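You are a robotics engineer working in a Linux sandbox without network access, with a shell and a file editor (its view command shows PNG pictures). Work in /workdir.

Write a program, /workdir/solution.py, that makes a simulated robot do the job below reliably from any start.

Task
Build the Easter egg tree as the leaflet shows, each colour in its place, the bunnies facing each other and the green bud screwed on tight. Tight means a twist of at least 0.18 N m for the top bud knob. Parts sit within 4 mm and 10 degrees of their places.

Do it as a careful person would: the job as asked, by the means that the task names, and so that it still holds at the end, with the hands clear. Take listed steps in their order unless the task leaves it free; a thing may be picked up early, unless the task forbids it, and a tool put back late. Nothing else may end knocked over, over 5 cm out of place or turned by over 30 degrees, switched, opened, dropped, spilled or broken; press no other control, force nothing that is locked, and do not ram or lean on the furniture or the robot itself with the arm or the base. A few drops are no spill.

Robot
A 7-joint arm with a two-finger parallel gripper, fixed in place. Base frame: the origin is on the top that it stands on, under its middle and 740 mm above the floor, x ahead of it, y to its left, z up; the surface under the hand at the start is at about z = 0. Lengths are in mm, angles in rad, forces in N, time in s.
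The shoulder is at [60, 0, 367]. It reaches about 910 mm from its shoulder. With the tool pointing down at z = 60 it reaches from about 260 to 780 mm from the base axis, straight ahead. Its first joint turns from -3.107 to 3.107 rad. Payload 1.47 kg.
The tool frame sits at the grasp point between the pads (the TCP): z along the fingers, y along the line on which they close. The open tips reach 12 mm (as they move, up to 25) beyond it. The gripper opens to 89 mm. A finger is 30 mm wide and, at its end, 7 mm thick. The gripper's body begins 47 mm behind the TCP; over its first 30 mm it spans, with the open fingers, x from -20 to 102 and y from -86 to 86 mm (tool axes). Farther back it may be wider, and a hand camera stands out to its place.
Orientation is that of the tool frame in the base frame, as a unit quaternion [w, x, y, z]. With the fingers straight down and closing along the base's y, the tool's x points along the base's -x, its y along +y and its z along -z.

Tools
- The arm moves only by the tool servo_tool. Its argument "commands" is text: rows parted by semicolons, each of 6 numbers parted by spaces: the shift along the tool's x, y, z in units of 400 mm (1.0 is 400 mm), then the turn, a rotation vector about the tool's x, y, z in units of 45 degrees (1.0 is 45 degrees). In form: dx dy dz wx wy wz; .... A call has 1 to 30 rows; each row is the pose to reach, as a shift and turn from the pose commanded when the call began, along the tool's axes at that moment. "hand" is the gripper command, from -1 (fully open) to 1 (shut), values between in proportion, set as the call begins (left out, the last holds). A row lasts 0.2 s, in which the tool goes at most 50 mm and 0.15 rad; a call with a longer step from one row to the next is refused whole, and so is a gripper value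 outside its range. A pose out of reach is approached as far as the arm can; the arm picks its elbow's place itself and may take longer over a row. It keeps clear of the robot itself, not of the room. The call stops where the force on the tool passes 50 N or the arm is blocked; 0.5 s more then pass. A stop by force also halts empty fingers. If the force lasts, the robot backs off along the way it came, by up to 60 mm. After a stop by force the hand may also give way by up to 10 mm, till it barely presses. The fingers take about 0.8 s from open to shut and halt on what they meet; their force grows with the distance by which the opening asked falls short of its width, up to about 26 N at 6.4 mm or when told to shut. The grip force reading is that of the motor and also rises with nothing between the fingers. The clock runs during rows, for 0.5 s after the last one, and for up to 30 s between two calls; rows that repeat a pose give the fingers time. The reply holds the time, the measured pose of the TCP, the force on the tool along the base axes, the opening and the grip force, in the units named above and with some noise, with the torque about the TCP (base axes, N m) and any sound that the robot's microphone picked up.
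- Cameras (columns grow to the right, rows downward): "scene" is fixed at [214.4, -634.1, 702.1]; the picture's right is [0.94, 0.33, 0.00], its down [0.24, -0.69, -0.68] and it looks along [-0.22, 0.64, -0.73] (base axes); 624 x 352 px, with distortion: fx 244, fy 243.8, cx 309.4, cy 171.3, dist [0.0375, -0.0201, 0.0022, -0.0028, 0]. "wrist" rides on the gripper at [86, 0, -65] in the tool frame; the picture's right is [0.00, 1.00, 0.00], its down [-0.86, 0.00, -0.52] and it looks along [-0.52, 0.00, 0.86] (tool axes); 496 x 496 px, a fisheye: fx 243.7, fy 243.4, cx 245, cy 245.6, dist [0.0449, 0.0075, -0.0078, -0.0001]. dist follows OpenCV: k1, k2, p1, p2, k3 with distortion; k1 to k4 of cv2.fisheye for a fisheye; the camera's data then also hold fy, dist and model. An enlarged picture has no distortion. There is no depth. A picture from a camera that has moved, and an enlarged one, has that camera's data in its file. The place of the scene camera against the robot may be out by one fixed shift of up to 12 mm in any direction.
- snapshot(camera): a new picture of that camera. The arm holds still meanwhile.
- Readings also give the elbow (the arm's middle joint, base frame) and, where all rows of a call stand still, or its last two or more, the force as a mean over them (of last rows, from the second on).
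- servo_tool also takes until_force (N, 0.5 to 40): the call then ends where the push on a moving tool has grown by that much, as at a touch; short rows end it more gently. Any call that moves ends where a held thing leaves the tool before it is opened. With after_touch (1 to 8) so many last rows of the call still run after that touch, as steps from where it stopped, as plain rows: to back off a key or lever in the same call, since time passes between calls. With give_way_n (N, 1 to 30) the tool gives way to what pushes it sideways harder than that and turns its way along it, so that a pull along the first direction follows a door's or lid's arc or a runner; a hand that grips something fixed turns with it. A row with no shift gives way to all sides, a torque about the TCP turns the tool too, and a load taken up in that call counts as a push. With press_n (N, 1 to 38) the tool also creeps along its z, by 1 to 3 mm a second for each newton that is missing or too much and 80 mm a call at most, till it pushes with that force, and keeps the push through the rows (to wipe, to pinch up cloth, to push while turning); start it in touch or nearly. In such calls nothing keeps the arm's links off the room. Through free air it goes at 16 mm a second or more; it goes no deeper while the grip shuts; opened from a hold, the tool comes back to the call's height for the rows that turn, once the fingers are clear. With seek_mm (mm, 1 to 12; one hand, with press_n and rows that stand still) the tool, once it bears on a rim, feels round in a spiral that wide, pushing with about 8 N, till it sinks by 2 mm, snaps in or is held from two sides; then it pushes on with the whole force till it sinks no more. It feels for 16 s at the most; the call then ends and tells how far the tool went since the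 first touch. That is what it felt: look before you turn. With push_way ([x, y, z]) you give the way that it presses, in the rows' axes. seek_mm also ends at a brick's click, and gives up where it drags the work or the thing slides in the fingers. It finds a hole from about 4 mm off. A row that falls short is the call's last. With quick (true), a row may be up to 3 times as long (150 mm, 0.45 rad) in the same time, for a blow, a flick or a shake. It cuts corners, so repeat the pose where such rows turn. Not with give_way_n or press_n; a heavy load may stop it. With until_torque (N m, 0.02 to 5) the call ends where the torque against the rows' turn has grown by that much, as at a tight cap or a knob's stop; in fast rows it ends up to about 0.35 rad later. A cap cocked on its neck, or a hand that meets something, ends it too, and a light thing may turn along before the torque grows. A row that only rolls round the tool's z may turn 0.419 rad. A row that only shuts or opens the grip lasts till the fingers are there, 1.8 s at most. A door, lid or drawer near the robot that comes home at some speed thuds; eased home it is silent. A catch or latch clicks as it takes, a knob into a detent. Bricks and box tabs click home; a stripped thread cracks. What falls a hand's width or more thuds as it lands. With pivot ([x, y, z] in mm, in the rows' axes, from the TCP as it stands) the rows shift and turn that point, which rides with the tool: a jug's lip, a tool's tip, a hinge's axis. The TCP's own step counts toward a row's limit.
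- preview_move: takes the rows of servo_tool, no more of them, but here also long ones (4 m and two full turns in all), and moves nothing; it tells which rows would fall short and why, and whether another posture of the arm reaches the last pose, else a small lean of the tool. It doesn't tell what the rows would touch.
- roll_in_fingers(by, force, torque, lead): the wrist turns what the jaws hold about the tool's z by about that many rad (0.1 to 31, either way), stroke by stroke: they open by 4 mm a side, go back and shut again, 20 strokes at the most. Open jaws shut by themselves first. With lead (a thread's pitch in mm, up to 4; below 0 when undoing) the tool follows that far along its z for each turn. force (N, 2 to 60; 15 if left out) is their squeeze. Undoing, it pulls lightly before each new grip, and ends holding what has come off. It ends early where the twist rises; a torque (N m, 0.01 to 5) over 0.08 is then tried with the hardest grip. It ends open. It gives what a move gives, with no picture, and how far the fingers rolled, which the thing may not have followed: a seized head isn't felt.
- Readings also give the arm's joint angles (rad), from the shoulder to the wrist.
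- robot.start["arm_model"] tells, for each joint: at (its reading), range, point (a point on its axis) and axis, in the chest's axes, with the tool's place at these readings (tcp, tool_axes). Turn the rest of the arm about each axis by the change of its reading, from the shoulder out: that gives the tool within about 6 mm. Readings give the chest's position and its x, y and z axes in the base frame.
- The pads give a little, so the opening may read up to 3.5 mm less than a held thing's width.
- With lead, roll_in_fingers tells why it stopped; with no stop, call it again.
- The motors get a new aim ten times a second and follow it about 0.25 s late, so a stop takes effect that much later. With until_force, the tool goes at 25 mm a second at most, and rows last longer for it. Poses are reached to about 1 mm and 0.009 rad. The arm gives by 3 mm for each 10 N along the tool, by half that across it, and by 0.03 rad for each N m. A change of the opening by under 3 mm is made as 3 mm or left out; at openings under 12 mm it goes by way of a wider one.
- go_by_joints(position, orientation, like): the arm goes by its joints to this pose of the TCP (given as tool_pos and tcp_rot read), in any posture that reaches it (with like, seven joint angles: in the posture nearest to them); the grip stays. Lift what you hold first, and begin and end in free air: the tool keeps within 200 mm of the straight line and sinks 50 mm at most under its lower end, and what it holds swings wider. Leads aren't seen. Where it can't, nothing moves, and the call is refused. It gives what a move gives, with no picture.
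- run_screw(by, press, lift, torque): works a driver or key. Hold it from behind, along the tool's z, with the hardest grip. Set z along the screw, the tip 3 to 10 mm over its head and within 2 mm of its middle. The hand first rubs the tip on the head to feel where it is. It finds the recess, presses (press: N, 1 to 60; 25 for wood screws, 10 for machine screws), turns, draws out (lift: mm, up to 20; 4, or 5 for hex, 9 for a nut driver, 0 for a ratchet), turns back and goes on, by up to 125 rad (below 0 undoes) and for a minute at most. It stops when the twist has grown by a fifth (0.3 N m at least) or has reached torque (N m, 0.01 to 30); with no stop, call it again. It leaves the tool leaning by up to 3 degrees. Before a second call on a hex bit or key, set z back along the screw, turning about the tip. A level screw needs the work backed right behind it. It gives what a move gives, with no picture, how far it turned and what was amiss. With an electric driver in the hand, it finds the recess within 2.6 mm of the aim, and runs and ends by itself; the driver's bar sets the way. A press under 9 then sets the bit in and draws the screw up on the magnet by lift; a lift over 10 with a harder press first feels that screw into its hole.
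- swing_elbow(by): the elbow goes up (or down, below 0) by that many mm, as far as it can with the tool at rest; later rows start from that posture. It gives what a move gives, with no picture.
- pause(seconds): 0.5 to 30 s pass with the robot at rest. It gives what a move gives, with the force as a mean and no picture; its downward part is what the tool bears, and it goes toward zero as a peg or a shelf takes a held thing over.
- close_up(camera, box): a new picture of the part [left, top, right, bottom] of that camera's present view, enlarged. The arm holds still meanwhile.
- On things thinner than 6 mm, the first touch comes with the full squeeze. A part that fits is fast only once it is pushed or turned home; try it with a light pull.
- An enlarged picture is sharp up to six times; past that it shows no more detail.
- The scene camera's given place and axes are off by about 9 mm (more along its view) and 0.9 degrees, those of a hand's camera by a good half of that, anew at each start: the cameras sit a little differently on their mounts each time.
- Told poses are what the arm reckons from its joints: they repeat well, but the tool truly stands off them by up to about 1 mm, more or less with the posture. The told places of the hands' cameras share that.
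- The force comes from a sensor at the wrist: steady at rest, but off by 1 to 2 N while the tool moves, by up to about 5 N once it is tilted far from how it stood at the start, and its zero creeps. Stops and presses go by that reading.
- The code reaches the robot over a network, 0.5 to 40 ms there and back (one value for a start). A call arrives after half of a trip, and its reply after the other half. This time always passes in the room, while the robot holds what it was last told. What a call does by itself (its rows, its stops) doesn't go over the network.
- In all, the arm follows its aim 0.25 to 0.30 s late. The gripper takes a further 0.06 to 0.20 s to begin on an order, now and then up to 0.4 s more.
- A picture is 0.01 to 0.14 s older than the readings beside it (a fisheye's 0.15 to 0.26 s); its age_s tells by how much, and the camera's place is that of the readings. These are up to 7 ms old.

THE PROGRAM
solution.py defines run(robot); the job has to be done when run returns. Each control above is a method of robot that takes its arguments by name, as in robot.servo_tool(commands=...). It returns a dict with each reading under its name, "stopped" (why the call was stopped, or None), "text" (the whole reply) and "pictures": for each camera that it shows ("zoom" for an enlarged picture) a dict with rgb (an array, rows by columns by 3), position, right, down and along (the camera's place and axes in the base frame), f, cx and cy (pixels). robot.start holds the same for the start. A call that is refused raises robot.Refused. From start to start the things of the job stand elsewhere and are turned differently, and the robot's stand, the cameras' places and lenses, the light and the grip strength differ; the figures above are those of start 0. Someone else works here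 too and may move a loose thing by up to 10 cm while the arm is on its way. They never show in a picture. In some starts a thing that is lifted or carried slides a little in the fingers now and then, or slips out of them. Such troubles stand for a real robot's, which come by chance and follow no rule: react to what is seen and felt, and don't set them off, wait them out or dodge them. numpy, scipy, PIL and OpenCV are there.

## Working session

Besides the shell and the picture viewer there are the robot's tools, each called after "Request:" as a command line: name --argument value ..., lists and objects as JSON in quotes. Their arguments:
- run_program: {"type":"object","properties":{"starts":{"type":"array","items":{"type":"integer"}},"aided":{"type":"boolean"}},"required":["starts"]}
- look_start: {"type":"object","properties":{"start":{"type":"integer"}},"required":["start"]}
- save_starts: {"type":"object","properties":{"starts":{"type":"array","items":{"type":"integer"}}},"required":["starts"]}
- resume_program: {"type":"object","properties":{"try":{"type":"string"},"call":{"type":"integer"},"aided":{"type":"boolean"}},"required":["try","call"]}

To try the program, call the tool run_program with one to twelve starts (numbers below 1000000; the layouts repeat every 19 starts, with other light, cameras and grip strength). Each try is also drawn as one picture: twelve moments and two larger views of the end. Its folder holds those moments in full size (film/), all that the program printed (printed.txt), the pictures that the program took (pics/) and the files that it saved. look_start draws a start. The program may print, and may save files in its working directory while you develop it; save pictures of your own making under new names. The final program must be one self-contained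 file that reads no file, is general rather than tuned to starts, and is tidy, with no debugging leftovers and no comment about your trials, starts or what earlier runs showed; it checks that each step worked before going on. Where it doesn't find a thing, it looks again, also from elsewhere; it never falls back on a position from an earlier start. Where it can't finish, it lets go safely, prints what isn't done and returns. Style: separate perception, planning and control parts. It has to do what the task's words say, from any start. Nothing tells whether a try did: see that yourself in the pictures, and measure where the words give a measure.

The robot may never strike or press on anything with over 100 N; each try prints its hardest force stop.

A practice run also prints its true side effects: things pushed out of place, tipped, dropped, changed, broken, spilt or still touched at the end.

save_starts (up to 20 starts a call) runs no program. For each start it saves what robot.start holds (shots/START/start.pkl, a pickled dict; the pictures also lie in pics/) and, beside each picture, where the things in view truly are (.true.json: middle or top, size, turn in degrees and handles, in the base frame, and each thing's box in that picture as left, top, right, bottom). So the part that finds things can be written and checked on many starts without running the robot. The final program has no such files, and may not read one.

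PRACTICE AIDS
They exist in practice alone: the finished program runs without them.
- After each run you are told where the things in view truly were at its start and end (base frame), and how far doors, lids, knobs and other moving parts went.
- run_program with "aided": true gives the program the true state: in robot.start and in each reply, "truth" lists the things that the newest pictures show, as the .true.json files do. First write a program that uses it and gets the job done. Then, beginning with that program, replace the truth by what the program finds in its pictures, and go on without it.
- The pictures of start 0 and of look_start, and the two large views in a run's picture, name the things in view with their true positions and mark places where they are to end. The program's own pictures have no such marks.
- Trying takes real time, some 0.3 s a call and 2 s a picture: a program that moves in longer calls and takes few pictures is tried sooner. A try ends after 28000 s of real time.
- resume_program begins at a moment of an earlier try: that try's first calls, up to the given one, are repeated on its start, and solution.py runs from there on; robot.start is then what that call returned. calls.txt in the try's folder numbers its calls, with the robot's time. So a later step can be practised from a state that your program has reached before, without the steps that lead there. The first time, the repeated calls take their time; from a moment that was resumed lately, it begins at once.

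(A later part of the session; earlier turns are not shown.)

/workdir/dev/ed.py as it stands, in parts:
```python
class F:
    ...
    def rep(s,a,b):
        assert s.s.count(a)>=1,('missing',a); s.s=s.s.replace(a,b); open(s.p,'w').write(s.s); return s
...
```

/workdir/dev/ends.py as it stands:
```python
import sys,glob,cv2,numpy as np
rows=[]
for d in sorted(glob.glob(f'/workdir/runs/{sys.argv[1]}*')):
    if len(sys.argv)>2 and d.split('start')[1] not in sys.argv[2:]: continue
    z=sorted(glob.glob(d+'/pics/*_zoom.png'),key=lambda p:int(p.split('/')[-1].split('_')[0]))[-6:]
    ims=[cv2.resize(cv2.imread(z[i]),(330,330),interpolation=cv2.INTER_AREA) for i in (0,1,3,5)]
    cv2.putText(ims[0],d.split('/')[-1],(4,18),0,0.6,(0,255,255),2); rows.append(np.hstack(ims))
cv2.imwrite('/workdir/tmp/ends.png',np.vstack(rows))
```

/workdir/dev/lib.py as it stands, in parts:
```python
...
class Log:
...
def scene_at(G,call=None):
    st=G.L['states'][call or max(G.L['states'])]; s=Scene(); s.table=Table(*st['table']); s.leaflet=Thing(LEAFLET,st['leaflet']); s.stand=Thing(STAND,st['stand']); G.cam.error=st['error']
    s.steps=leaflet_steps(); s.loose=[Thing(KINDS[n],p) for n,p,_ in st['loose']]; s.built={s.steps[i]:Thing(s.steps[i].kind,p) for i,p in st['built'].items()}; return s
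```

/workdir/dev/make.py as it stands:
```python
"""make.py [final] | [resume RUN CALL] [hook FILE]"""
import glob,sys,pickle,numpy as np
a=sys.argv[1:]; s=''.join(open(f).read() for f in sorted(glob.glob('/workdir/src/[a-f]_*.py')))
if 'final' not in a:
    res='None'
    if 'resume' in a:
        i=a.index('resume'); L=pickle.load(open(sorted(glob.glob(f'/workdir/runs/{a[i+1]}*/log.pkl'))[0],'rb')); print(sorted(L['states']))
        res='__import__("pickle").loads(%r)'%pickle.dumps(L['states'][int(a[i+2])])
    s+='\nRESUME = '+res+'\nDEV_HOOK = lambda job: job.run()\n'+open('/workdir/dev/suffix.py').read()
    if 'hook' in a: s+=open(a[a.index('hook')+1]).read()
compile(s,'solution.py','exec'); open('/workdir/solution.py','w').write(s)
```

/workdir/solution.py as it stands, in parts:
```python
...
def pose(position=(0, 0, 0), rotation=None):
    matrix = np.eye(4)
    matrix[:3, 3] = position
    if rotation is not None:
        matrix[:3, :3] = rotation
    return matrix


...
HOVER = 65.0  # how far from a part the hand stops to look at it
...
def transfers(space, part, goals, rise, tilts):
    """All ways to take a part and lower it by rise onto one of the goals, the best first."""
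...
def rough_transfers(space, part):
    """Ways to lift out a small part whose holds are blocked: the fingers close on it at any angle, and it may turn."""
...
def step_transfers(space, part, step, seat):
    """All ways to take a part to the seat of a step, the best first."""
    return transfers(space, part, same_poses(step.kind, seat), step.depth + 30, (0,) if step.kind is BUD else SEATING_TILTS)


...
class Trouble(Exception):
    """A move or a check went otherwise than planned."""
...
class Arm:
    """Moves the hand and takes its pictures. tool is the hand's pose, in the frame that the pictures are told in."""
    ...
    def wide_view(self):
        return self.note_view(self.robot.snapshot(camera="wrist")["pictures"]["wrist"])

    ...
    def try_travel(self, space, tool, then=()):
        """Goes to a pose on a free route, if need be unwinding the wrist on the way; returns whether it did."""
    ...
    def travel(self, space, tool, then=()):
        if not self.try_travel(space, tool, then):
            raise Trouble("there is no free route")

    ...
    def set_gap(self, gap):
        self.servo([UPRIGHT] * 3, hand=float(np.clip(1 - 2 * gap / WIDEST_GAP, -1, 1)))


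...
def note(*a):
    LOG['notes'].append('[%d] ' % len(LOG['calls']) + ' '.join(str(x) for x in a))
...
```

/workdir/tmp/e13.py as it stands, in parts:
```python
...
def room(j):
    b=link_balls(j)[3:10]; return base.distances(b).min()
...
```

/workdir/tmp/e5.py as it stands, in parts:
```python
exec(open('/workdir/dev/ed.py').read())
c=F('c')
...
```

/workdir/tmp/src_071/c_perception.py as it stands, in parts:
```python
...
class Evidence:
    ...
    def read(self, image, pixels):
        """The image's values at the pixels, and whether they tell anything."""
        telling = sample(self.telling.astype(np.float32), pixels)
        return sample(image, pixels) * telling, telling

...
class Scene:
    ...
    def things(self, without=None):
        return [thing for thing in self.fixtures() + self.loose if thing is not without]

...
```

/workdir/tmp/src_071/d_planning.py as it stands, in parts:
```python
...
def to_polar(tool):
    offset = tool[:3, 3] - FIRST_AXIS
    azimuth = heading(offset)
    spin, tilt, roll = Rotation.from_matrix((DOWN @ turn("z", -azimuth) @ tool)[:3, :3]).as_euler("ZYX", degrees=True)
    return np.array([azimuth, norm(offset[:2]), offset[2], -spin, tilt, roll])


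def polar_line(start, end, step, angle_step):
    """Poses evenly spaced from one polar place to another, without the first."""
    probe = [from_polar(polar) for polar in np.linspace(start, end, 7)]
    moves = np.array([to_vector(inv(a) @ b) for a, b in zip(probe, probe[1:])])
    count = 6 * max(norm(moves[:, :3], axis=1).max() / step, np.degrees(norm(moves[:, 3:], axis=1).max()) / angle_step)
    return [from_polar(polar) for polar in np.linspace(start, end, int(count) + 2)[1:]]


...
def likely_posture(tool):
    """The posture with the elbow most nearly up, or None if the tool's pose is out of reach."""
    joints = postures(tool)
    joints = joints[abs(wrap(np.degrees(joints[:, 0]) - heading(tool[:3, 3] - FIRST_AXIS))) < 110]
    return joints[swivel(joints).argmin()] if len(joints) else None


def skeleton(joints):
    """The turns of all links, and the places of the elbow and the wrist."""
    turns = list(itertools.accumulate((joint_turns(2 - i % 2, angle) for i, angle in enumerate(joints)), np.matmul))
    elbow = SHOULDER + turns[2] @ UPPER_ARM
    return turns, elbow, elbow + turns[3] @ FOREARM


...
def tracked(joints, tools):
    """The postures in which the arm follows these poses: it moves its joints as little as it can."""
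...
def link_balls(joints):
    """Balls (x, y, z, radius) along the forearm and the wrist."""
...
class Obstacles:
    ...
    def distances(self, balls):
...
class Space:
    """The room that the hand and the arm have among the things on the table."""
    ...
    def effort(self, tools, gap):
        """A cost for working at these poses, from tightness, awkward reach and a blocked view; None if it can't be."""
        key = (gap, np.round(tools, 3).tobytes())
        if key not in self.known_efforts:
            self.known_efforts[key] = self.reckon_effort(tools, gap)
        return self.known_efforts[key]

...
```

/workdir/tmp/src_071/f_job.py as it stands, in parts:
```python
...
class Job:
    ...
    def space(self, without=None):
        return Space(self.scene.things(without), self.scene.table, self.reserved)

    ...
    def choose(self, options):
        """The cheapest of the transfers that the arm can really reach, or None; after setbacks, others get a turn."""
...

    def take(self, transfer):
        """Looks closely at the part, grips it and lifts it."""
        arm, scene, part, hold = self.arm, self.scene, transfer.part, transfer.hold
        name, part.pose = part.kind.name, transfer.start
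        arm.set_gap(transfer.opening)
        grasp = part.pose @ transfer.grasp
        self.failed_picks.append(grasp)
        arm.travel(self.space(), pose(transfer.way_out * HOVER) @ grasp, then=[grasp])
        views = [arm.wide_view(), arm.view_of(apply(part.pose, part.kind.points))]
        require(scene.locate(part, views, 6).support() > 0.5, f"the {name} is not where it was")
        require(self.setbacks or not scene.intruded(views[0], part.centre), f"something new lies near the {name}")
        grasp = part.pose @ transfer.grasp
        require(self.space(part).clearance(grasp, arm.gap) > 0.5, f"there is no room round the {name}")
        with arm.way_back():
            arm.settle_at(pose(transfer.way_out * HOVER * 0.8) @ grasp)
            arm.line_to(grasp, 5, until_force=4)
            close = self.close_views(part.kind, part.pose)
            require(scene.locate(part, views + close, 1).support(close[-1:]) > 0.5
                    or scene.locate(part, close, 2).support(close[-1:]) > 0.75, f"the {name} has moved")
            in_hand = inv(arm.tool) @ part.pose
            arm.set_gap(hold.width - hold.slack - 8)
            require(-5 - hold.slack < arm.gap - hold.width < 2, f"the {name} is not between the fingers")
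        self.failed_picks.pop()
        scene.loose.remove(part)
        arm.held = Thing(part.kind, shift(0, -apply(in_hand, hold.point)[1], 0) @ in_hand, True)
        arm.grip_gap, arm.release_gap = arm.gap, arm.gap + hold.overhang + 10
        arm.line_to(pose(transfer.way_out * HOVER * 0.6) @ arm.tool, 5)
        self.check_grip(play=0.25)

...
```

```bash
cd /workdir; cp tmp/final_072.py solution.py; grep -n "ROUTE\|CUT\|TROUBLE\|plan \|go_by" runs/074*/notes.txt | cut -c1-210 | tail -70; for r in 069_start162; do grep -B12 "no free route" runs/$r/notes.txt | cut -c1-200; done
```

```text
274:[462] ROUTE FAILED [ 56 450 330 100  63   0] at [ 56 392 248 100  63   1] j [3.06, -1.17, -2.12, 1.52, -3.06, -1.34, 1.15] then [] 
275:[465] go_by_joints None [453.5 353.2 447.3]  
276:[465] TROUBLE in command a move was refused: it found no way there; nothing moved
277:[466] go_by_joints None [538.7 350.5 510.4]  
278:[467] go_by_joints None [580.8 298.5 535.6]  
279:[468] go_by_joints None [555.9 245.9 514.6]  
280:[469] go_by_joints None [462.2 224.4 475. ]  
281:[470] go_by_joints None [316.3 230.4 450. ]  
296:[495] plan long branch  c3.5 hold (40, 0, 7.5) [ 68 593  30 -70 -25] [ 59 422  75  30 -25] 
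299:[508] TROUBLE in command the long branch has slipped out of the hand
302:[549] ROUTE FAILED [-68 350 400  90  31   0] at [-44 350 401  90  31   0] j [-0.59, -0.39, -0.44, 2.24, 0.37, 1.4, -1.88] then [] 
303:[551] ROUTE FAILED [-68 350 400  90  31   0] at [-44 350 380  90  31   0] j [-0.58, -0.38, -0.44, 2.29, 0.37, 1.34, -1.9] then [] 
304:[551] ROUTE FAILED [-92 350 400  90  31   0] at [-44 350 380  90  31   0] j [-0.58, -0.38, -0.44, 2.29, 0.37, 1.34, -1.9] then [] 
305:[553] ROUTE FAILED [-92 350 400  90  31   0] at [-44 350 380  90  31   0] j [-0.58, -0.38, -0.44, 2.29, 0.37, 1.34, -1.9] then [] 
306:[553] ROUTE FAILED [-116  350  400   90   31    0] at [-44 350 380  90  31   0] j [-0.58, -0.38, -0.44, 2.29, 0.37, 1.34, -1.9] then [] 
307:[555] ROUTE FAILED [-116  350  400   90   31    0] at [-44 350 379  90  31  -1] j [-0.58, -0.39, -0.44, 2.3, 0.37, 1.33, -1.91] then [] 
308:[555] ROUTE FAILED [-105  350  400  -90   31    0] at [-44 350 379  90  31  -1] j [-0.58, -0.39, -0.44, 2.3, 0.37, 1.33, -1.91] then [] 
309:[557] ROUTE FAILED [-105  350  400  -90   31    0] at [-44 350 380  90  31   0] j [-0.58, -0.38, -0.45, 2.29, 0.37, 1.35, -1.9] then [] 
397:[561] plan long branch  c3.5 hold (40, 0, 7.5) [ 67 594  30 -69 -25] [ 59 422  74  31 -25] 
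417:[601] plan pink egg  c1.7 hold (0, 0, 16.5) [-32 344  31   2 -12] [ 61 442  86  29 -12] 
450:[639] plan pink egg  c5.7 hold (0, 0, 16.5) [ -8 284  31 -22 -12] [  50  340   90 -141   -9] 
483:[673] plan blue egg  c1.0 hold (0, 0, 16.5) [ 11 247  30 -11 -12] [ 64 486  87  27 -12] 
516:[713] plan blue egg  c3.7 hold (0, 0, 16.5) [ -8 229  30   8 -12] [  45  304   92 -106  -10] 
549:[753] plan long sleeve  c5.0 hold (0, 0, 38) [ 65 692  51 -80  45] [ 56 391 107 109  45] 
569:[793] go_by_joints None [284.2 489.6 443.2]  
570:[794] go_by_joints None [357.7 555.4 548.1]  
571:[795] go_by_joints None [440.1 493.8 570. ]  
572:[796] go_by_joints None [420.8 378.9 478.3]  
573:[797] go_by_joints None [256.7 283.1 379.6]  
574:[799] plan medium branch  c2.3 hold (40, 0, 7.5) [ 84 733  28   7  12] [ 61 369 136 -61  12] 
594:[836] plan yellow egg  c1.8 hold (0, 0, 16.5) [ 37 428  31 -22 -12] [ 66 354 148 114 -12] 
629:[873] plan yellow egg  c2.7 hold (0, 0, 16.5) [ 43 185  30 -58 -25] [ 48 433 153 -49 -22] 
662:[913] plan long sleeve  c0.5 hold (0, 0, 30) [ 56 699  42 -26  12] [ 56 386 160   3  12] 
683:[950] plan short branch  c2.0 hold (25, 0, 7.5) [ 51 513  30  39 -25] [ 58 409 199  32 -25] 
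704:[985] plan none of 0
705:[985] plan none of 0
706:[985] plan none of 0
707:[985] plan none of 0
708:[985] plan none of 0
709:[985] plan none of 0
710:[985] plan none of 0
711:[985] plan none of 0
712:[985] plan none of 0
713:[985] plan none of 0
714:[985] plan none of 0
715:[985] plan none of 0
716:[985] plan none of 0
717:[989] plan bud LYING c2.2 hold (0, 0, 27) [ 67 801  31  16  32] [ 80 580  31 -80  35] 
728:[1010] plan none of 0
729:[1014] plan bud LYING c1.9 hold (0, 0, 27) [ 79 581  28 101  63] [ 81 591  32  24 -25] 
731:[1022] CUT 4 of 5 [ 0.7  1.4  0.6  1.   0.3  1.5 -2.2] !
732:[1022] ROUTE FAILED [ 77 585  89 103  63   0] at [ 77 585  89 103  63  -1] j [0.7, 1.36, 0.63, 1.01, 0.29, 1.48, -2.2] then [array([ 79, 581,  28, 101,  63,   0])] !
733:[1026] CUT 4 of 5 [ 0.7  1.4  0.7  1.   0.3  1.5 -2.2] !
734:[1026] ROUTE FAILED [ 77 585  89 103  63   0] at [ 77 585  90 103  63   0] j [0.7, 1.37, 0.65, 1.0, 0.26, 1.48, -2.18] then [array([ 79, 581,  28, 101,  63,   0])] !
735:[1030] CUT 4 of 5 [ 0.7  1.4  0.7  1.   0.3  1.5 -2.2] !
736:[1030] ROUTE FAILED [ 77 585  89 103  63   0] at [ 77 585  89 102  63   0] j [0.69, 1.37, 0.65, 1.01, 0.27, 1.48, -2.18] then [array([ 79, 581,  28, 101,  63,   0])] !
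737:[1030] TROUBLE in take there is no free route
739:[1069] ROUTE FAILED [-68 350 400  90  31   0] at [-44 350 400  90  31   0] j [-0.23, -0.5, -0.72, 2.26, 0.23, 1.34, -1.74] then [] 
740:[1071] ROUTE FAILED [-68 350 400  90  31   0] at [-44 350 380  90  31   0] j [-0.23, -0.48, -0.73, 2.3, 0.22, 1.3, -1.76] then [] 
741:[1071] ROUTE FAILED [-92 350 400  90  31   0] at [-44 350 380  90  31   0] j [-0.23, -0.48, -0.73, 2.3, 0.22, 1.3, -1.76] then [] 
742:[1073] ROUTE FAILED [-92 350 400  90  31   0] at [-44 350 380  90  31   0] j [-0.23, -0.48, -0.73, 2.3, 0.22, 1.3, -1.76] then [] 
743:[1073] ROUTE FAILED [-116  350  400   90   31    0] at [-44 350 380  90  31   0] j [-0.23, -0.48, -0.73, 2.3, 0.22, 1.3, -1.76] then [] 
744:[1075] ROUTE FAILED [-116  350  400   90   31    0] at [-44 350 380  90  31   0] j [-0.23, -0.49, -0.74, 2.31, 0.23, 1.29, -1.77] then [] 
745:[1075] ROUTE FAILED [-105  350  400  -90   31    0] at [-44 350 380  90  31   0] j [-0.23, -0.49, -0.74, 2.31, 0.23, 1.29, -1.77] then [] 
746:[1077] ROUTE FAILED [-105  350  400  -90   31    0] at [-44 350 380  90  31   0] j [-0.23, -0.48, -0.73, 2.3, 0.22, 1.3, -1.76] then [] 
888:[1077] plan none of 0
889:[1081] plan bud LYING c3.2 hold (0, 0, 27) [ 79 583  31 101  50] [ 79 587  31 -64 -40] 
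899:[1110] plan bud  c0.0 hold (0, 0, 27) [ 80 580  33  -5   0] [ 56 389 212  34   0] 
923:[1181] plan purple egg  c0.5 hold (0, 0, 16.5) [  6 402  30   9 -12] [ 61 439 210  29 -12] 
955:[1218] plan purple egg  c4.0 hold (0, 0, 16.5) [-23 180  31  -7 -12] [  50  342  211 -111  -12] 
[434]  #233 sits brown bunny [-0.5 -0.4  0.7  0.3 -0.4 -0.2] s0.96 
[434]  #234 sits brown bunny [-0.6 -0.4  0.5  0.5 -0.5 -0.3] s0.91 
[434] BUILT brown bunny 
[446] plan short sleeve  c15.2 hold (0, 0, 15) [ 78 341  27 148  63] [ -43  291   49 -133   63] !
[450] swing_elbow None [360.4 188.  178.3]  
[452] swing_elbow None [149.3 347.7  87.7]  
[454]  #235 locate short sleeve [-1.5  0.6  0.6  0.  -0.   0. ] s0.90 
[460]  #236 locate short sleeve [ 0.1  0.   0.3 -0.  -0.   0. ] s0.62 !
[460]  #237 locate short sleeve [ 1.3 -0.9 -0.7  0.  -0.   0. ] s0.97 
[463]  #238 attempt short sleeve [ 0.2  0.1 -0.2  0.2 -0.4  0. ] s0.97 
[463]  #239 attempt short sleeve [ 0.   0.1 -1.   0.1  1.6 -0. ] s0.72 
[463] taken gap 27.2 
[477] TROUBLE in build there is no free route
```

```bash
cd /workdir; cat > tmp/nr.py <<'E'
exec(open('/workdir/dev/lib.py').read())
G=Log('074_start179')
for n in G.L['noroute']:
    G.L['states'][-5]=n['state']; s=scene_at(G,-5); sp=Space(s.things(None),s.table)
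    g=n['then'][0]; plain=likely_posture(g); j=list(tracked(n['joints'],polar_line(to_polar(n['tool']),to_polar(g),15,7)))[-1]
    for q in (plain,j):
        L=link_balls(q); print(q, 'room',sp.room.distances(L).round(0), 'floor',(L[:,2]-L[:,3]).round(0), 'elbow',skeleton(q)[1])
    print(sp.effort([g,n['tool']],44))
E
python3 tmp/nr.py; grep -n "self.take(" -B3 -A4 src/f_job.py | head -60
```

```text
[ 0.96  1.4   0.18  0.93  0.72  1.53 -2.4 ] room [60. 60. 37. 14. 13. 37. 60. 60. 60. 60.] floor [281. 255. 229. 203. 177. 151. 125. 125. 105.  85.] elbow [222.33 249.51 366.42]
[ 0.74  1.49  0.63  0.96  0.26  1.41 -2.23] room [60. 50. 23.  7.  4. 30. 60. 60. 60. 60.] floor [265. 240. 216. 191. 166. 142. 117. 117. 101.  85.] elbow [257.19 222.33 349.9 ]
3.4272088850317504
209-        for goals in places:
210-            transfer = self.choose(transfers(self.space(part), part, goals, 40, TABLE_TILTS))
211-            if transfer:
212:                self.take(transfer)
213-                self.put_down(transfer.goal)
214-                return True
215-        return False
216-
--
225-        """Gets a part out of a tight corner by whatever grip there is room for; returns whether it did."""
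226-        transfer = part.kind not in BRANCHES and self.choose(rough_transfers(self.space(part), part))
227-        if transfer:
228:            self.take(transfer)
229-            self.free_hand()
230-        return bool(transfer)
231-
232-    def clear_out(self, balls, parts):
--
420-            require(parts, f"no {name} is to be seen")
421-            transfer = self.choose([option for part in parts for option in step_transfers(self.space(part), part, step, seat)])
422-            if transfer:
423:                self.take(transfer)
424-                self.seat(step, transfer)
425-                return
426-            if not self.make_way(step, parts):
427-                require(self.failed_picks, f"no {name} can be brought to its place")
```

```bash
cd /workdir; cp -r src tmp/src_072; grep -n "^def transfers" -A22 src/d_planning.py; grep -n "^def rough_transfers" -A22 src/d_planning.py; grep -n "^def step_transfers" -A10 src/d_planning.py; grep -n "^def alike" -A5 src/*.py; cat dev/ed.py
```

```text
600:def transfers(space, part, goals, rise, tilts):
601-    """All ways to take a part and lower it by rise onto one of the goals, the best first."""
602-    found = []
603-    for cost, hold, grasp, starts in grasps(part, goals[0], tilts) if goals else ():
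604-        width = hold.width + hold.overhang
605-        places = cheapest(ways_down(space, goals, grasp, width, rise), 3)
606-        picks = cheapest(ways_in(space, starts, grasp, width), 3) if places else []
607-        found += [Transfer(cost + pick[0] + place[0], part, hold, grasp, pick[1], place[1], *pick[2:])
608-                  for pick in picks for place in places]
609-    return sorted(found, key=lambda transfer: transfer.cost)
610-
611-
612-def rough_transfers(space, part):
613-    """Ways to lift out a small part whose holds are blocked: the fingers close on it at any angle, and it may turn."""
614-    itself, found = Obstacles([part]), []
615-    points = [holds(part.kind)[0].point] + [(0, 0, 9), (6, 0, 62)] * (part.kind in BUNNIES)
616-    for point, angle, tilt, aside, depth in itertools.product(
617-            points, range(0, 360, 15), (-35, -15, 0, 20, 40, 60), (0, -8, 8), (11, 4.5)):
618-        aim = pose(apply(part.pose, point)) @ turn("z", angle) @ DOWN @ turn("y", tilt)
619-        tool = aim @ shift(aside, 0, depth - fingertip(30))
620-        if moved_balls(tool, finger_balls(30))[:, 2].min() - 2 < TABLE_GAP or space.clearance(tool, 30) < 1:
621-            continue
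622-        width = next((gap for gap in range(20, 78, 2)
612:def rough_transfers(space, part):
613-    """Ways to lift out a small part whose holds are blocked: the fingers close on it at any angle, and it may turn."""
614-    itself, found = Obstacles([part]), []
615-    points = [holds(part.kind)[0].point] + [(0, 0, 9), (6, 0, 62)] * (part.kind in BUNNIES)
616-    for point, angle, tilt, aside, depth in itertools.product(
617-            points, range(0, 360, 15), (-35, -15, 0, 20, 40, 60), (0, -8, 8), (11, 4.5)):
618-        aim = pose(apply(part.pose, point)) @ turn("z", angle) @ DOWN @ turn("y", tilt)
619-        tool = aim @ shift(aside, 0, depth - fingertip(30))
620-        if moved_balls(tool, finger_balls(30))[:, 2].min() - 2 < TABLE_GAP or space.clearance(tool, 30) < 1:
621-            continue
622-        width = next((gap for gap in range(20, 78, 2)
623-                      if itself.distances(moved_balls(tool, np.r_[finger_balls(gap + 4), HOUSING_BALLS])).min() > 1), None)
624-        if width:
625-            hold, grasp = Hold(point, width, 0, slack=width - 12), inv(part.pose) @ tool
626-            cost = width / 2 + abs(aside) / 4 - depth / 3
627-            found += [Transfer(cost + effort, part, hold, grasp, part.pose, part.pose, way, opening)
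628-                      for effort, _, way, opening in ways_in(space, [part.pose], grasp, width)]
629-    return found
630-
631-
632-def step_transfers(space, part, step, seat):
633-    """All ways to take a part to the seat of a step, the best first."""
634-    return transfers(space, part, same_poses(step.kind, seat), step.depth + 30, (0,) if step.kind is BUD else SEATING_TILTS)
632:def step_transfers(space, part, step, seat):
633-    """All ways to take a part to the seat of a step, the best first."""
634-    return transfers(space, part, same_poses(step.kind, seat), step.depth + 30, (0,) if step.kind is BUD else SEATING_TILTS)
635-
636-
637-def seatings(space, step, seat):
638-    """The three easiest ways to lower a part onto its seat, wherever it was taken: (cost, the tool's pose, its opening)."""
639-    found, goals = [], same_poses(step.kind, seat)[::1 if step.kind.period else 2]
640-    for cost, hold, grasp, _ in cheapest(grasps(Thing(step.kind, UPRIGHT), seat, SEATING_TILTS), None):
641-        if len(found) < 3 or cost < found[-1][0]:
642-            width = hold.width + hold.overhang
src/a_geometry.py:70:def alike(a, b):
src/a_geometry.py-71-    """Whether two poses are about the same."""
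src/a_geometry.py-72-    change = to_vector(inv(a) @ b)
src/a_geometry.py-73-    return norm(change[:3]) < 10 and np.degrees(norm(change[3:])) < 10
src/a_geometry.py-74-
src/a_geometry.py-75-
class F:
    def __init__(s,c):
        import glob; s.p=glob.glob(f'/workdir/src/{c}_*.py')[0]; s.s=open(s.p).read()
    def rep(s,a,b):
        assert s.s.count(a)>=1,('missing',a); s.s=s.s.replace(a,b); open(s.p,'w').write(s.s); return s
    def cut(s,a,b,new):
        i=s.s.index(a); j=s.s.index(b,i); s.s=s.s[:i]+new+s.s[j:]; open(s.p,'w').write(s.s); return s
```

```bash
cd /workdir; python3 - <<'E'
exec(open('/workdir/dev/ed.py').read())
f=F('f')
f.rep('''    def take(self, transfer):
        """Looks closely at the part, grips it and lifts it."""
''','''    def approach(self, options):
        """Brings the open hand before a part, for the best of the transfers that has a free route; gives that one, or None."""
        for _ in range(5):
            transfer = self.choose(options)
            if not transfer:
                return None
            grasp = transfer.start @ transfer.grasp
            self.arm.set_gap(transfer.opening)
            self.failed_picks.append(grasp)
            if self.arm.try_travel(self.space(), pose(transfer.way_out * HOVER) @ grasp, then=[grasp]):
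                return transfer
        raise Trouble(f"there is no free route to the {transfer.part.kind.name}")

    def take(self, transfer):
        """Looks closely at the part that the hand has approached, grips it and lifts it."""
''')
f.rep('''        arm.set_gap(transfer.opening)
        grasp = part.pose @ transfer.grasp
        self.failed_picks.append(grasp)
        arm.travel(self.space(), pose(transfer.way_out * HOVER) @ grasp, then=[grasp])
        views = [arm.wide_view()''','''        views = [arm.wide_view()''')
f.rep('self.choose(transfers(','self.approach(transfers(').rep('self.choose(rough_transfers(','self.approach(rough_transfers(')
f.rep('''            transfer = self.choose([option for part in parts for option in step_transfers(self.space(part), part, step, seat)])
''','''            transfer = self.approach([way for part in parts for way in step_transfers(self.space(part), part, step, seat)])
''')
E
diff tmp/src_072/f_job.py src/f_job.py; python3 dev/make.py final; awk '{ if (length($0)>m) m=length($0)} END {print m}' solution.py tmp/final_072.py; awk 'length($0)>126' solution.py | wc -l;  awk 'length($0)>126' tmp/final_072.py | wc -l; python3 -m pyflakes solution.py 2>&1 | head
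cat > dev/h_bar.py <<'E'

_try = Arm.try_travel
BARRED = []
def _tt(self, space, tool, then=()):
    who = sys._getframe(1).f_code.co_name
    r = _try(self, space, tool, then)
    if who == 'approach':
        BARRED.append(1)
        if len(BARRED) % 5 in (1, 2):
            note('BARRED', np.round(to_polar(tool)).astype(int), r, '!'); return False
    return r
Arm.try_travel = _tt
E
python3 dev/make.py hook dev/h_bar.py
```

```text
136a137,149
>     def approach(self, options):
>         """Brings the open hand before a part, for the best of the transfers that has a free route; gives that one, or None."""
>         for _ in range(5):
>             transfer = self.choose(options)
>             if not transfer:
>                 return None
>             grasp = transfer.start @ transfer.grasp
>             self.arm.set_gap(transfer.opening)
>             self.failed_picks.append(grasp)
>             if self.arm.try_travel(self.space(), pose(transfer.way_out * HOVER) @ grasp, then=[grasp]):
>                 return transfer
>         raise Trouble(f"there is no free route to the {transfer.part.kind.name}")
> 
138c151
<         """Looks closely at the part, grips it and lifts it."""
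---
>         """Looks closely at the part that the hand has approached, grips it and lifts it."""
141,144d153
<         arm.set_gap(transfer.opening)
<         grasp = part.pose @ transfer.grasp
<         self.failed_picks.append(grasp)
<         arm.travel(self.space(), pose(transfer.way_out * HOVER) @ grasp, then=[grasp])
210c219
<             transfer = self.choose(transfers(self.space(part), part, goals, 40, TABLE_TILTS))
---
>             transfer = self.approach(transfers(self.space(part), part, goals, 40, TABLE_TILTS))
226c235
<         transfer = part.kind not in BRANCHES and self.choose(rough_transfers(self.space(part), part))
---
>         transfer = part.kind not in BRANCHES and self.approach(rough_transfers(self.space(part), part))
421c430
<             transfer = self.choose([option for part in parts for option in step_transfers(self.space(part), part, step, seat)])
---
>             transfer = self.approach([way for part in parts for way in step_transfers(self.space(part), part, step, seat)])
128
8
8
python3.13: No module named pyflakes
```

Request:
run_program --starts '[179,162]' --aided true

```text
start 179: the program ran to its end; ended at 1709 s after 1200 calls; force stops 0; side effects: none; picture: runs/075_start179/film.png
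truly, at the start (base frame, mm): tree stand middle [257.0, 323.0, 97.0], turned -90.0 degrees; short trunk sleeve middle [131.0, 621.0, 11.0], turned 82.0 degrees; long branch middle [247.0, 549.0, 12.0], turned -2.0 degrees; painted egg middle [338.0, -39.0, 21.0], turned -2.0 degrees; painted egg middle [349.0, -181.0, 21.0], turned 81.0 degrees; painted egg middle [283.0, -31.0, 21.0], turned 151.0 degrees; painted egg middle [299.0, 48.0, 21.0], turned 27.0 degrees; long trunk sleeve middle [352.0, 628.0, 25.0], turned -77.0 degrees; medium branch middle [142.0, 767.0, 12.0], turned -89.0 degrees; painted egg middle [191.0, 126.0, 21.0], turned -137.0 degrees; painted egg middle [399.0, 256.0, 21.0], turned -59.0 degrees; long trunk sleeve middle [448.0, 584.0, 25.0], turned -17.0 degrees; short branch middle [380.0, 377.0, 12.0], turned -90.0 degrees; painted egg middle [457.0, 44.0, 21.0], turned -152.0 degrees; painted egg middle [222.0, -70.0, 21.0], turned 38.0 degrees; wooden bunny middle [405.0, 82.0, 38.0], turned -86.0 degrees
truly, at the end (base frame, mm): tree stand middle [257.0, 323.0, 97.0], turned -90.0 degrees; short trunk sleeve middle [277.0, 323.0, 34.0], turned -114.0 degrees; long branch middle [277.0, 324.0, 56.0], turned 90.0 degrees; painted egg middle [277.0, 264.0, 78.0], turned -62.0 degrees; painted egg middle [277.0, 383.0, 78.0], turned -130.0 degrees; painted egg middle [277.0, 215.0, 78.0], turned 76.0 degrees; painted egg middle [278.0, 431.0, 78.0], turned 116.0 degrees; long trunk sleeve middle [278.0, 323.0, 82.0], turned 102.0 degrees; medium branch middle [277.0, 323.0, 118.0], turned 180.0 degrees; painted egg middle [347.0, 323.0, 140.0], turned -112.0 degrees; painted egg middle [208.0, 324.0, 140.0], turned 136.0 degrees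; long trunk sleeve middle [277.0, 322.0, 144.0], turned -90.0 degrees; short branch middle [278.0, 323.0, 180.0], turned -90.0 degrees; painted egg middle [278.0, 379.0, 201.0], turned -77.0 degrees; painted egg middle [277.0, 268.0, 201.0], turned 22.0 degrees; wooden bunny middle [224.0, 415.0, 53.0], turned -90.0 degrees
The tree is built and the bud is tight.
1195 calls 284 pics 1250s (robot 1102s)

start 162: the program ran to its end; ended at 1580 s after 1097 calls; force stops 0; side effects: none; picture: runs/075_start162/film.png
truly, at the start (base frame, mm): tree stand middle [241.0, -106.0, 97.0], turned -89.0 degrees; short trunk sleeve middle [126.0, 325.0, 11.0], turned -20.0 degrees; long branch middle [314.0, 80.0, 12.0], turned 171.0 degrees; painted egg middle [561.0, -301.0, 21.0], turned -107.0 degrees; painted egg middle [602.0, -204.0, 21.0], turned -43.0 degrees; painted egg middle [420.0, -527.0, 21.0], turned 59.0 degrees; painted egg middle [191.0, -575.0, 21.0], turned 17.0 degrees; long trunk sleeve middle [81.0, 393.0, 25.0], turned 131.0 degrees; medium branch middle [347.0, 203.0, 12.0], turned 35.0 degrees; painted egg middle [192.0, -491.0, 21.0], turned -93.0 degrees; painted egg middle [383.0, -113.0, 21.0], turned 148.0 degrees; long trunk sleeve middle [386.0, 398.0, 25.0], turned 162.0 degrees; short branch middle [258.0, 335.0, 12.0], turned -13.0 degrees; painted egg middle [326.0, -356.0, 21.0], turned -156.0 degrees; painted egg middle [82.0, -373.0, 21.0], turned 140.0 degrees; wooden bunny middle [368.0, -279.0, 38.0], turned -72.0 degrees
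truly, at the end (base frame, mm): tree stand middle [243.0, -195.0, 97.0], turned -102.0 degrees; short trunk sleeve middle [262.0, -199.0, 34.0], turned -32.0 degrees; long branch middle [263.0, -199.0, 56.0], turned 78.0 degrees; painted egg middle [275.0, -140.0, 78.0], turned 2.0 degrees; painted egg middle [250.0, -258.0, 78.0], turned -37.0 degrees; painted egg middle [240.0, -304.0, 78.0], turned 47.0 degrees; painted egg middle [285.0, -93.0, 78.0], turned 154.0 degrees; long trunk sleeve middle [262.0, -200.0, 144.0], turned -61.0 degrees; medium branch middle [262.0, -199.0, 118.0], turned -12.0 degrees; painted egg middle [194.0, -183.0, 140.0], turned -138.0 degrees; painted egg middle [330.0, -214.0, 139.0], turned 152.0 degrees; long trunk sleeve middle [262.0, -199.0, 82.0], turned -104.0 degrees; short branch middle [262.0, -199.0, 180.0], turned -102.0 degrees; painted egg middle [250.0, -253.0, 201.0], turned 132.0 degrees; painted egg middle [274.0, -144.0, 201.0], turned -67.0 degrees; wooden bunny middle [227.0, -99.0, 53.0], turned -102.0 degrees
The tree is built and the bud is tight.
1097 calls 279 pics 1164s (robot 1022s)
```

```bash
cd /workdir; grep -c BARRED runs/075*/notes.txt; python3 dev/make.py final; cp solution.py tmp/final_076.py; cp -r src tmp/src_076; tail -8 solution.py; grep -n "open(\|pickle\|truth" solution.py
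```

```text
runs/075_start162/notes.txt:14
runs/075_start179/notes.txt:16
                self.back_off(trouble)
                if self.setbacks == self.SETBACKS_IN_A_ROW:
                    break
        self.finish()


def run(robot):
    Job(robot).run()
```

Request:
run_program --starts '[173,174,175,176,177,178]'

```text
start 173: the program ran to its end; ended at 1545 s after 1047 calls; force stops 0; side effects: none; picture: runs/076_start173/film.png
truly, at the start (base frame, mm): tree stand middle [295.0, 84.0, 97.0], turned -6.0 degrees; short trunk sleeve middle [784.0, 246.0, 11.0], turned 110.0 degrees; long branch middle [537.0, 170.0, 12.0], turned -53.0 degrees; painted egg middle [143.0, -193.0, 21.0], turned -3.0 degrees; painted egg middle [202.0, -436.0, 21.0], turned -21.0 degrees; painted egg middle [380.0, -291.0, 21.0], turned -135.0 degrees; painted egg middle [68.0, -327.0, 21.0], turned -80.0 degrees; long trunk sleeve middle [726.0, 170.0, 25.0], turned 8.0 degrees; medium branch middle [494.0, 474.0, 12.0], turned -145.0 degrees; painted egg middle [72.0, -159.0, 21.0], turned -158.0 degrees; painted egg middle [183.0, -152.0, 21.0], turned 140.0 degrees; long trunk sleeve middle [357.0, 268.0, 25.0], turned 6.0 degrees; short branch middle [545.0, 315.0, 12.0], turned -57.0 degrees; painted egg middle [177.0, -366.0, 21.0], turned 111.0 degrees; painted egg middle [537.0, -204.0, 21.0], turned -96.0 degrees; wooden bunny middle [336.0, -141.0, 38.0], turned -121.0 degrees
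truly, at the end (base frame, mm): tree stand middle [386.0, 86.0, 97.0], turned -31.0 degrees; short trunk sleeve middle [397.0, 102.0, 34.0], turned 66.0 degrees; long branch middle [396.0, 103.0, 56.0], turned -31.0 degrees; painted egg middle [448.0, 73.0, 78.0], turned 57.0 degrees; painted egg middle [345.0, 134.0, 78.0], turned -21.0 degrees; painted egg middle [490.0, 49.0, 78.0], turned -105.0 degrees; painted egg middle [304.0, 158.0, 78.0], turned 132.0 degrees; long trunk sleeve middle [397.0, 103.0, 82.0], turned -155.0 degrees; medium branch middle [396.0, 103.0, 118.0], turned -121.0 degrees; painted egg middle [432.0, 163.0, 140.0], turned -10.0 degrees; painted egg middle [361.0, 43.0, 140.0], turned 79.0 degrees; long trunk sleeve middle [397.0, 104.0, 144.0], turned 20.0 degrees; short branch middle [397.0, 103.0, 180.0], turned 149.0 degrees; painted egg middle [349.0, 132.0, 201.0], turned -40.0 degrees; painted egg middle [444.0, 75.0, 201.0], turned -50.0 degrees; wooden bunny middle [291.0, 104.0, 53.0], turned -31.0 degrees
Setback: the tulip is not where it was.
The tree is built and the bud is tight.

start 174: the program ran to its end; ended at 1533 s after 1029 calls; force stops 0; side effects: none; picture: runs/076_start174/film.png
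truly, at the start (base frame, mm): tree stand middle [249.0, 32.0, 97.0], turned -78.0 degrees; short trunk sleeve middle [321.0, 229.0, 11.0], turned 100.0 degrees; long branch middle [432.0, 109.0, 12.0], turned 83.0 degrees; painted egg middle [401.0, -152.0, 21.0], turned -104.0 degrees; painted egg middle [332.0, -451.0, 21.0], turned 93.0 degrees; painted egg middle [299.0, -166.0, 21.0], turned 178.0 degrees; painted egg middle [288.0, -376.0, 21.0], turned -58.0 degrees; long trunk sleeve middle [289.0, 352.0, 25.0], turned -103.0 degrees; medium branch middle [110.0, 385.0, 12.0], turned -17.0 degrees; painted egg middle [221.0, -376.0, 21.0], turned -24.0 degrees; painted egg middle [156.0, -260.0, 21.0], turned -32.0 degrees; long trunk sleeve middle [121.0, 290.0, 25.0], turned -20.0 degrees; short branch middle [291.0, 291.0, 12.0], turned 3.0 degrees; painted egg middle [238.0, -465.0, 21.0], turned 150.0 degrees; painted egg middle [457.0, -140.0, 21.0], turned -77.0 degrees; wooden bunny middle [399.0, -79.0, 38.0], turned -107.0 degrees
truly, at the end (base frame, mm): tree stand middle [294.0, 31.0, 97.0], turned -90.0 degrees; short trunk sleeve middle [315.0, 32.0, 34.0], turned 49.0 degrees; long branch middle [314.0, 32.0, 56.0], turned -90.0 degrees; painted egg middle [314.0, 91.0, 78.0], turned 2.0 degrees; painted egg middle [315.0, -29.0, 78.0], turned 63.0 degrees; painted egg middle [315.0, -77.0, 78.0], turned 167.0 degrees; painted egg middle [314.0, 139.0, 78.0], turned 93.0 degrees; long trunk sleeve middle [314.0, 32.0, 82.0], turned -148.0 degrees; medium branch middle [314.0, 32.0, 118.0], turned 180.0 degrees; painted egg middle [245.0, 32.0, 140.0], turned 67.0 degrees; painted egg middle [384.0, 32.0, 140.0], turned 42.0 degrees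; long trunk sleeve middle [314.0, 32.0, 144.0], turned -58.0 degrees; short branch middle [314.0, 31.0, 180.0], turned 90.0 degrees; painted egg middle [315.0, 88.0, 201.0], turned -46.0 degrees; painted egg middle [314.0, -24.0, 201.0], turned -138.0 degrees; wooden bunny middle [260.0, 123.0, 53.0], turned -90.0 degrees
The tree is built and the bud is tight.

start 175: the program ran to its end; ended at 1580 s after 1071 calls; force stops 0; side effects: none; picture: runs/076_start175/film.png
truly, at the start (base frame, mm): tree stand middle [214.0, -162.0, 97.0], turned -135.0 degrees; short trunk sleeve middle [601.0, 132.0, 11.0], turned -36.0 degrees; long branch middle [390.0, -33.0, 12.0], turned 125.0 degrees; painted egg middle [11.0, -438.0, 21.0], turned 70.0 degrees; painted egg middle [332.0, -464.0, 21.0], turned -55.0 degrees; painted egg middle [358.0, -222.0, 21.0], turned 33.0 degrees; painted egg middle [207.0, -408.0, 21.0], turned -72.0 degrees; long trunk sleeve middle [554.0, -63.0, 25.0], turned 156.0 degrees; medium branch middle [446.0, 47.0, 12.0], turned -42.0 degrees; painted egg middle [-116.0, -329.0, 21.0], turned 11.0 degrees; painted egg middle [60.0, -151.0, 21.0], turned -13.0 degrees; long trunk sleeve middle [428.0, -193.0, 25.0], turned -56.0 degrees; short branch middle [497.0, 156.0, 12.0], turned 19.0 degrees; painted egg middle [262.0, -362.0, 21.0], turned 129.0 degrees; painted egg middle [145.0, -523.0, 21.0], turned 0.0 degrees; wooden bunny middle [122.0, -323.0, 38.0], turned -151.0 degrees
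truly, at the end (base frame, mm): tree stand middle [214.0, -163.0, 97.0], turned -135.0 degrees; short trunk sleeve middle [228.0, -176.0, 34.0], turned -126.0 degrees; long branch middle [228.0, -177.0, 56.0], turned -135.0 degrees; painted egg middle [271.0, -134.0, 78.0], turned 167.0 degrees; painted egg middle [186.0, -218.0, 78.0], turned -70.0 degrees; painted egg middle [152.0, -253.0, 78.0], turned -103.0 degrees; painted egg middle [305.0, -100.0, 78.0], turned 16.0 degrees; long trunk sleeve middle [229.0, -177.0, 82.0], turned -40.0 degrees; medium branch middle [228.0, -177.0, 118.0], turned -45.0 degrees; painted egg middle [277.0, -227.0, 140.0], turned 101.0 degrees; painted egg middle [179.0, -127.0, 140.0], turned 16.0 degrees; long trunk sleeve middle [228.0, -177.0, 144.0], turned -161.0 degrees; short branch middle [228.0, -177.0, 180.0], turned -136.0 degrees; painted egg middle [268.0, -138.0, 201.0], turned -126.0 degrees; painted egg middle [189.0, -216.0, 201.0], turned -61.0 degrees; wooden bunny middle [254.0, -74.0, 53.0], turned -135.0 degrees
Setback: the long branch has slipped out of the hand.
The tree is built and the bud is tight.

start 176: the program ran to its end; ended at 1510 s after 1036 calls; force stops 0; side effects: none; picture: runs/076_start176/film.png
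truly, at the start (base frame, mm): tree stand middle [281.0, 113.0, 97.0], turned -96.0 degrees; short trunk sleeve middle [45.0, 449.0, 11.0], turned -121.0 degrees; long branch middle [429.0, 286.0, 12.0], turned 93.0 degrees; painted egg middle [446.0, -30.0, 21.0], turned 77.0 degrees; painted egg middle [379.0, -213.0, 21.0], turned -159.0 degrees; painted egg middle [181.0, -208.0, 21.0], turned -162.0 degrees; painted egg middle [571.0, -15.0, 21.0], turned -22.0 degrees; long trunk sleeve middle [37.0, 232.0, 25.0], turned -177.0 degrees; medium branch middle [299.0, 400.0, 12.0], turned -4.0 degrees; painted egg middle [354.0, -296.0, 21.0], turned -69.0 degrees; painted egg middle [336.0, -131.0, 21.0], turned 88.0 degrees; long trunk sleeve middle [417.0, 480.0, 25.0], turned -29.0 degrees; short branch middle [258.0, 329.0, 12.0], turned -13.0 degrees; painted egg middle [227.0, -77.0, 21.0], turned 129.0 degrees; painted egg middle [514.0, -217.0, 21.0], turned -19.0 degrees; wooden bunny middle [383.0, -5.0, 38.0], turned -102.0 degrees
truly, at the end (base frame, mm): tree stand middle [281.0, 113.0, 97.0], turned -96.0 degrees; short trunk sleeve middle [301.0, 110.0, 34.0], turned -157.0 degrees; long branch middle [301.0, 111.0, 56.0], turned 84.0 degrees; painted egg middle [308.0, 170.0, 78.0], turned 160.0 degrees; painted egg middle [294.0, 51.0, 78.0], turned 119.0 degrees; painted egg middle [289.0, 3.0, 78.0], turned 130.0 degrees; painted egg middle [313.0, 218.0, 78.0], turned 120.0 degrees; long trunk sleeve middle [301.0, 110.0, 144.0], turned 176.0 degrees; medium branch middle [301.0, 111.0, 118.0], turned -7.0 degrees; painted egg middle [231.0, 118.0, 140.0], turned -120.0 degrees; painted egg middle [370.0, 102.0, 139.0], turned 83.0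 degrees; long trunk sleeve middle [301.0, 111.0, 82.0], turned -66.0 degrees; short branch middle [301.0, 111.0, 180.0], turned 83.0 degrees; painted egg middle [295.0, 56.0, 201.0], turned 77.0 degrees; painted egg middle [308.0, 166.0, 201.0], turned 79.0 degrees; wooden bunny middle [257.0, 207.0, 53.0], turned -96.0 degrees
Setback: something new lies near the tulip.
The tree is built and the bud is tight.

start 177: the program ran to its end; ended at 1671 s after 1163 calls; force stops 0; side effects: none; picture: runs/076_start177/film.png
truly, at the start (base frame, mm): tree stand middle [288.0, 30.0, 97.0], turned -102.0 degrees; short trunk sleeve middle [384.0, 519.0, 11.0], turned 168.0 degrees; long branch middle [280.0, 218.0, 12.0], turned -2.0 degrees; painted egg middle [347.0, -218.0, 21.0], turned -162.0 degrees; painted egg middle [507.0, -322.0, 21.0], turned -30.0 degrees; painted egg middle [162.0, -117.0, 21.0], turned -98.0 degrees; painted egg middle [543.0, -12.0, 21.0], turned -115.0 degrees; long trunk sleeve middle [397.0, 308.0, 25.0], turned -28.0 degrees; medium branch middle [216.0, 286.0, 12.0], turned -175.0 degrees; painted egg middle [280.0, -376.0, 21.0], turned 92.0 degrees; painted egg middle [200.0, -384.0, 21.0], turned 68.0 degrees; long trunk sleeve middle [338.0, 369.0, 25.0], turned -81.0 degrees; short branch middle [199.0, 400.0, 12.0], turned 12.0 degrees; painted egg middle [67.0, -177.0, 21.0], turned -68.0 degrees; painted egg middle [196.0, -526.0, 21.0], turned 34.0 degrees; wooden bunny middle [407.0, -203.0, 38.0], turned -109.0 degrees
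truly, at the end (base frame, mm): tree stand middle [288.0, 30.0, 97.0], turned -103.0 degrees; short trunk sleeve middle [307.0, 25.0, 34.0], turned -39.0 degrees; long branch middle [308.0, 26.0, 56.0], turned 77.0 degrees; painted egg middle [321.0, 84.0, 78.0], turned -27.0 degrees; painted egg middle [294.0, -32.0, 78.0], turned -103.0 degrees; painted egg middle [284.0, -80.0, 78.0], turned -161.0 degrees; painted egg middle [332.0, 131.0, 78.0], turned 23.0 degrees; long trunk sleeve middle [308.0, 25.0, 144.0], turned -86.0 degrees; medium branch middle [308.0, 26.0, 118.0], turned 167.0 degrees; painted egg middle [240.0, 42.0, 140.0], turned 154.0 degrees; painted egg middle [375.0, 10.0, 139.0], turned 128.0 degrees; long trunk sleeve middle [308.0, 26.0, 82.0], turned 71.0 degrees; short branch middle [308.0, 26.0, 180.0], turned 76.0 degrees; painted egg middle [294.0, -28.0, 201.0], turned -81.0 degrees; painted egg middle [321.0, 79.0, 201.0], turned -175.0 degrees; wooden bunny middle [274.0, 126.0, 53.0], turned -102.0 degrees
Setback: the medium branch has slipped out of the hand.
Setback: the bud is not where it was.
The tree is built and the bud is tight.

start 178: the program ran to its end; ended at 1705 s after 1148 calls; force stops 0; side effects: none; picture: runs/076_start178/film.png
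truly, at the start (base frame, mm): tree stand middle [343.0, 124.0, 97.0], turned -87.0 degrees; short trunk sleeve middle [288.0, 563.0, 11.0], turned -84.0 degrees; long branch middle [310.0, 338.0, 12.0], turned 175.0 degrees; painted egg middle [-16.0, -177.0, 21.0], turned 0.0 degrees; painted egg middle [316.0, -268.0, 21.0], turned 131.0 degrees; painted egg middle [323.0, -83.0, 21.0], turned 64.0 degrees; painted egg middle [375.0, -349.0, 21.0], turned -152.0 degrees; long trunk sleeve middle [52.0, 421.0, 25.0], turned -140.0 degrees; medium branch middle [217.0, 424.0, 12.0], turned -161.0 degrees; painted egg middle [392.0, -281.0, 21.0], turned -148.0 degrees; painted egg middle [487.0, -55.0, 21.0], turned 149.0 degrees; long trunk sleeve middle [440.0, 454.0, 25.0], turned -153.0 degrees; short branch middle [173.0, 593.0, 12.0], turned 2.0 degrees; painted egg middle [153.0, 52.0, 21.0], turned 74.0 degrees; painted egg middle [201.0, -185.0, 21.0], turned -22.0 degrees; wooden bunny middle [382.0, -54.0, 38.0], turned -101.0 degrees
truly, at the end (base frame, mm): tree stand middle [359.0, 151.0, 97.0], turned -60.0 degrees; short trunk sleeve middle [376.0, 162.0, 34.0], turned 52.0 degrees; long branch middle [376.0, 162.0, 56.0], turned 120.0 degrees; painted egg middle [406.0, 110.0, 78.0], turned 46.0 degrees; painted egg middle [347.0, 213.0, 78.0], turned -64.0 degrees; painted egg middle [430.0, 68.0, 78.0], turned 34.0 degrees; painted egg middle [323.0, 255.0, 78.0], turned 27.0 degrees; long trunk sleeve middle [376.0, 162.0, 144.0], turned 145.0 degrees; medium branch middle [376.0, 161.0, 118.0], turned -151.0 degrees; painted egg middle [315.0, 127.0, 139.0], turned -135.0 degrees; painted egg middle [437.0, 196.0, 139.0], turned -165.0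 degrees; long trunk sleeve middle [376.0, 161.0, 82.0], turned 12.0 degrees; short branch middle [377.0, 161.0, 180.0], turned -61.0 degrees; painted egg middle [404.0, 113.0, 201.0], turned -1.0 degrees; painted egg middle [350.0, 210.0, 201.0], turned 172.0 degrees; wooden bunny middle [284.0, 213.0, 53.0], turned -60.0 degrees
Setback: the stand has been moved.
The tree is built and the bud is tight.
```

```bash
cd /workdir; python3 dev/ends.py 076
```

```text
(no output)
```

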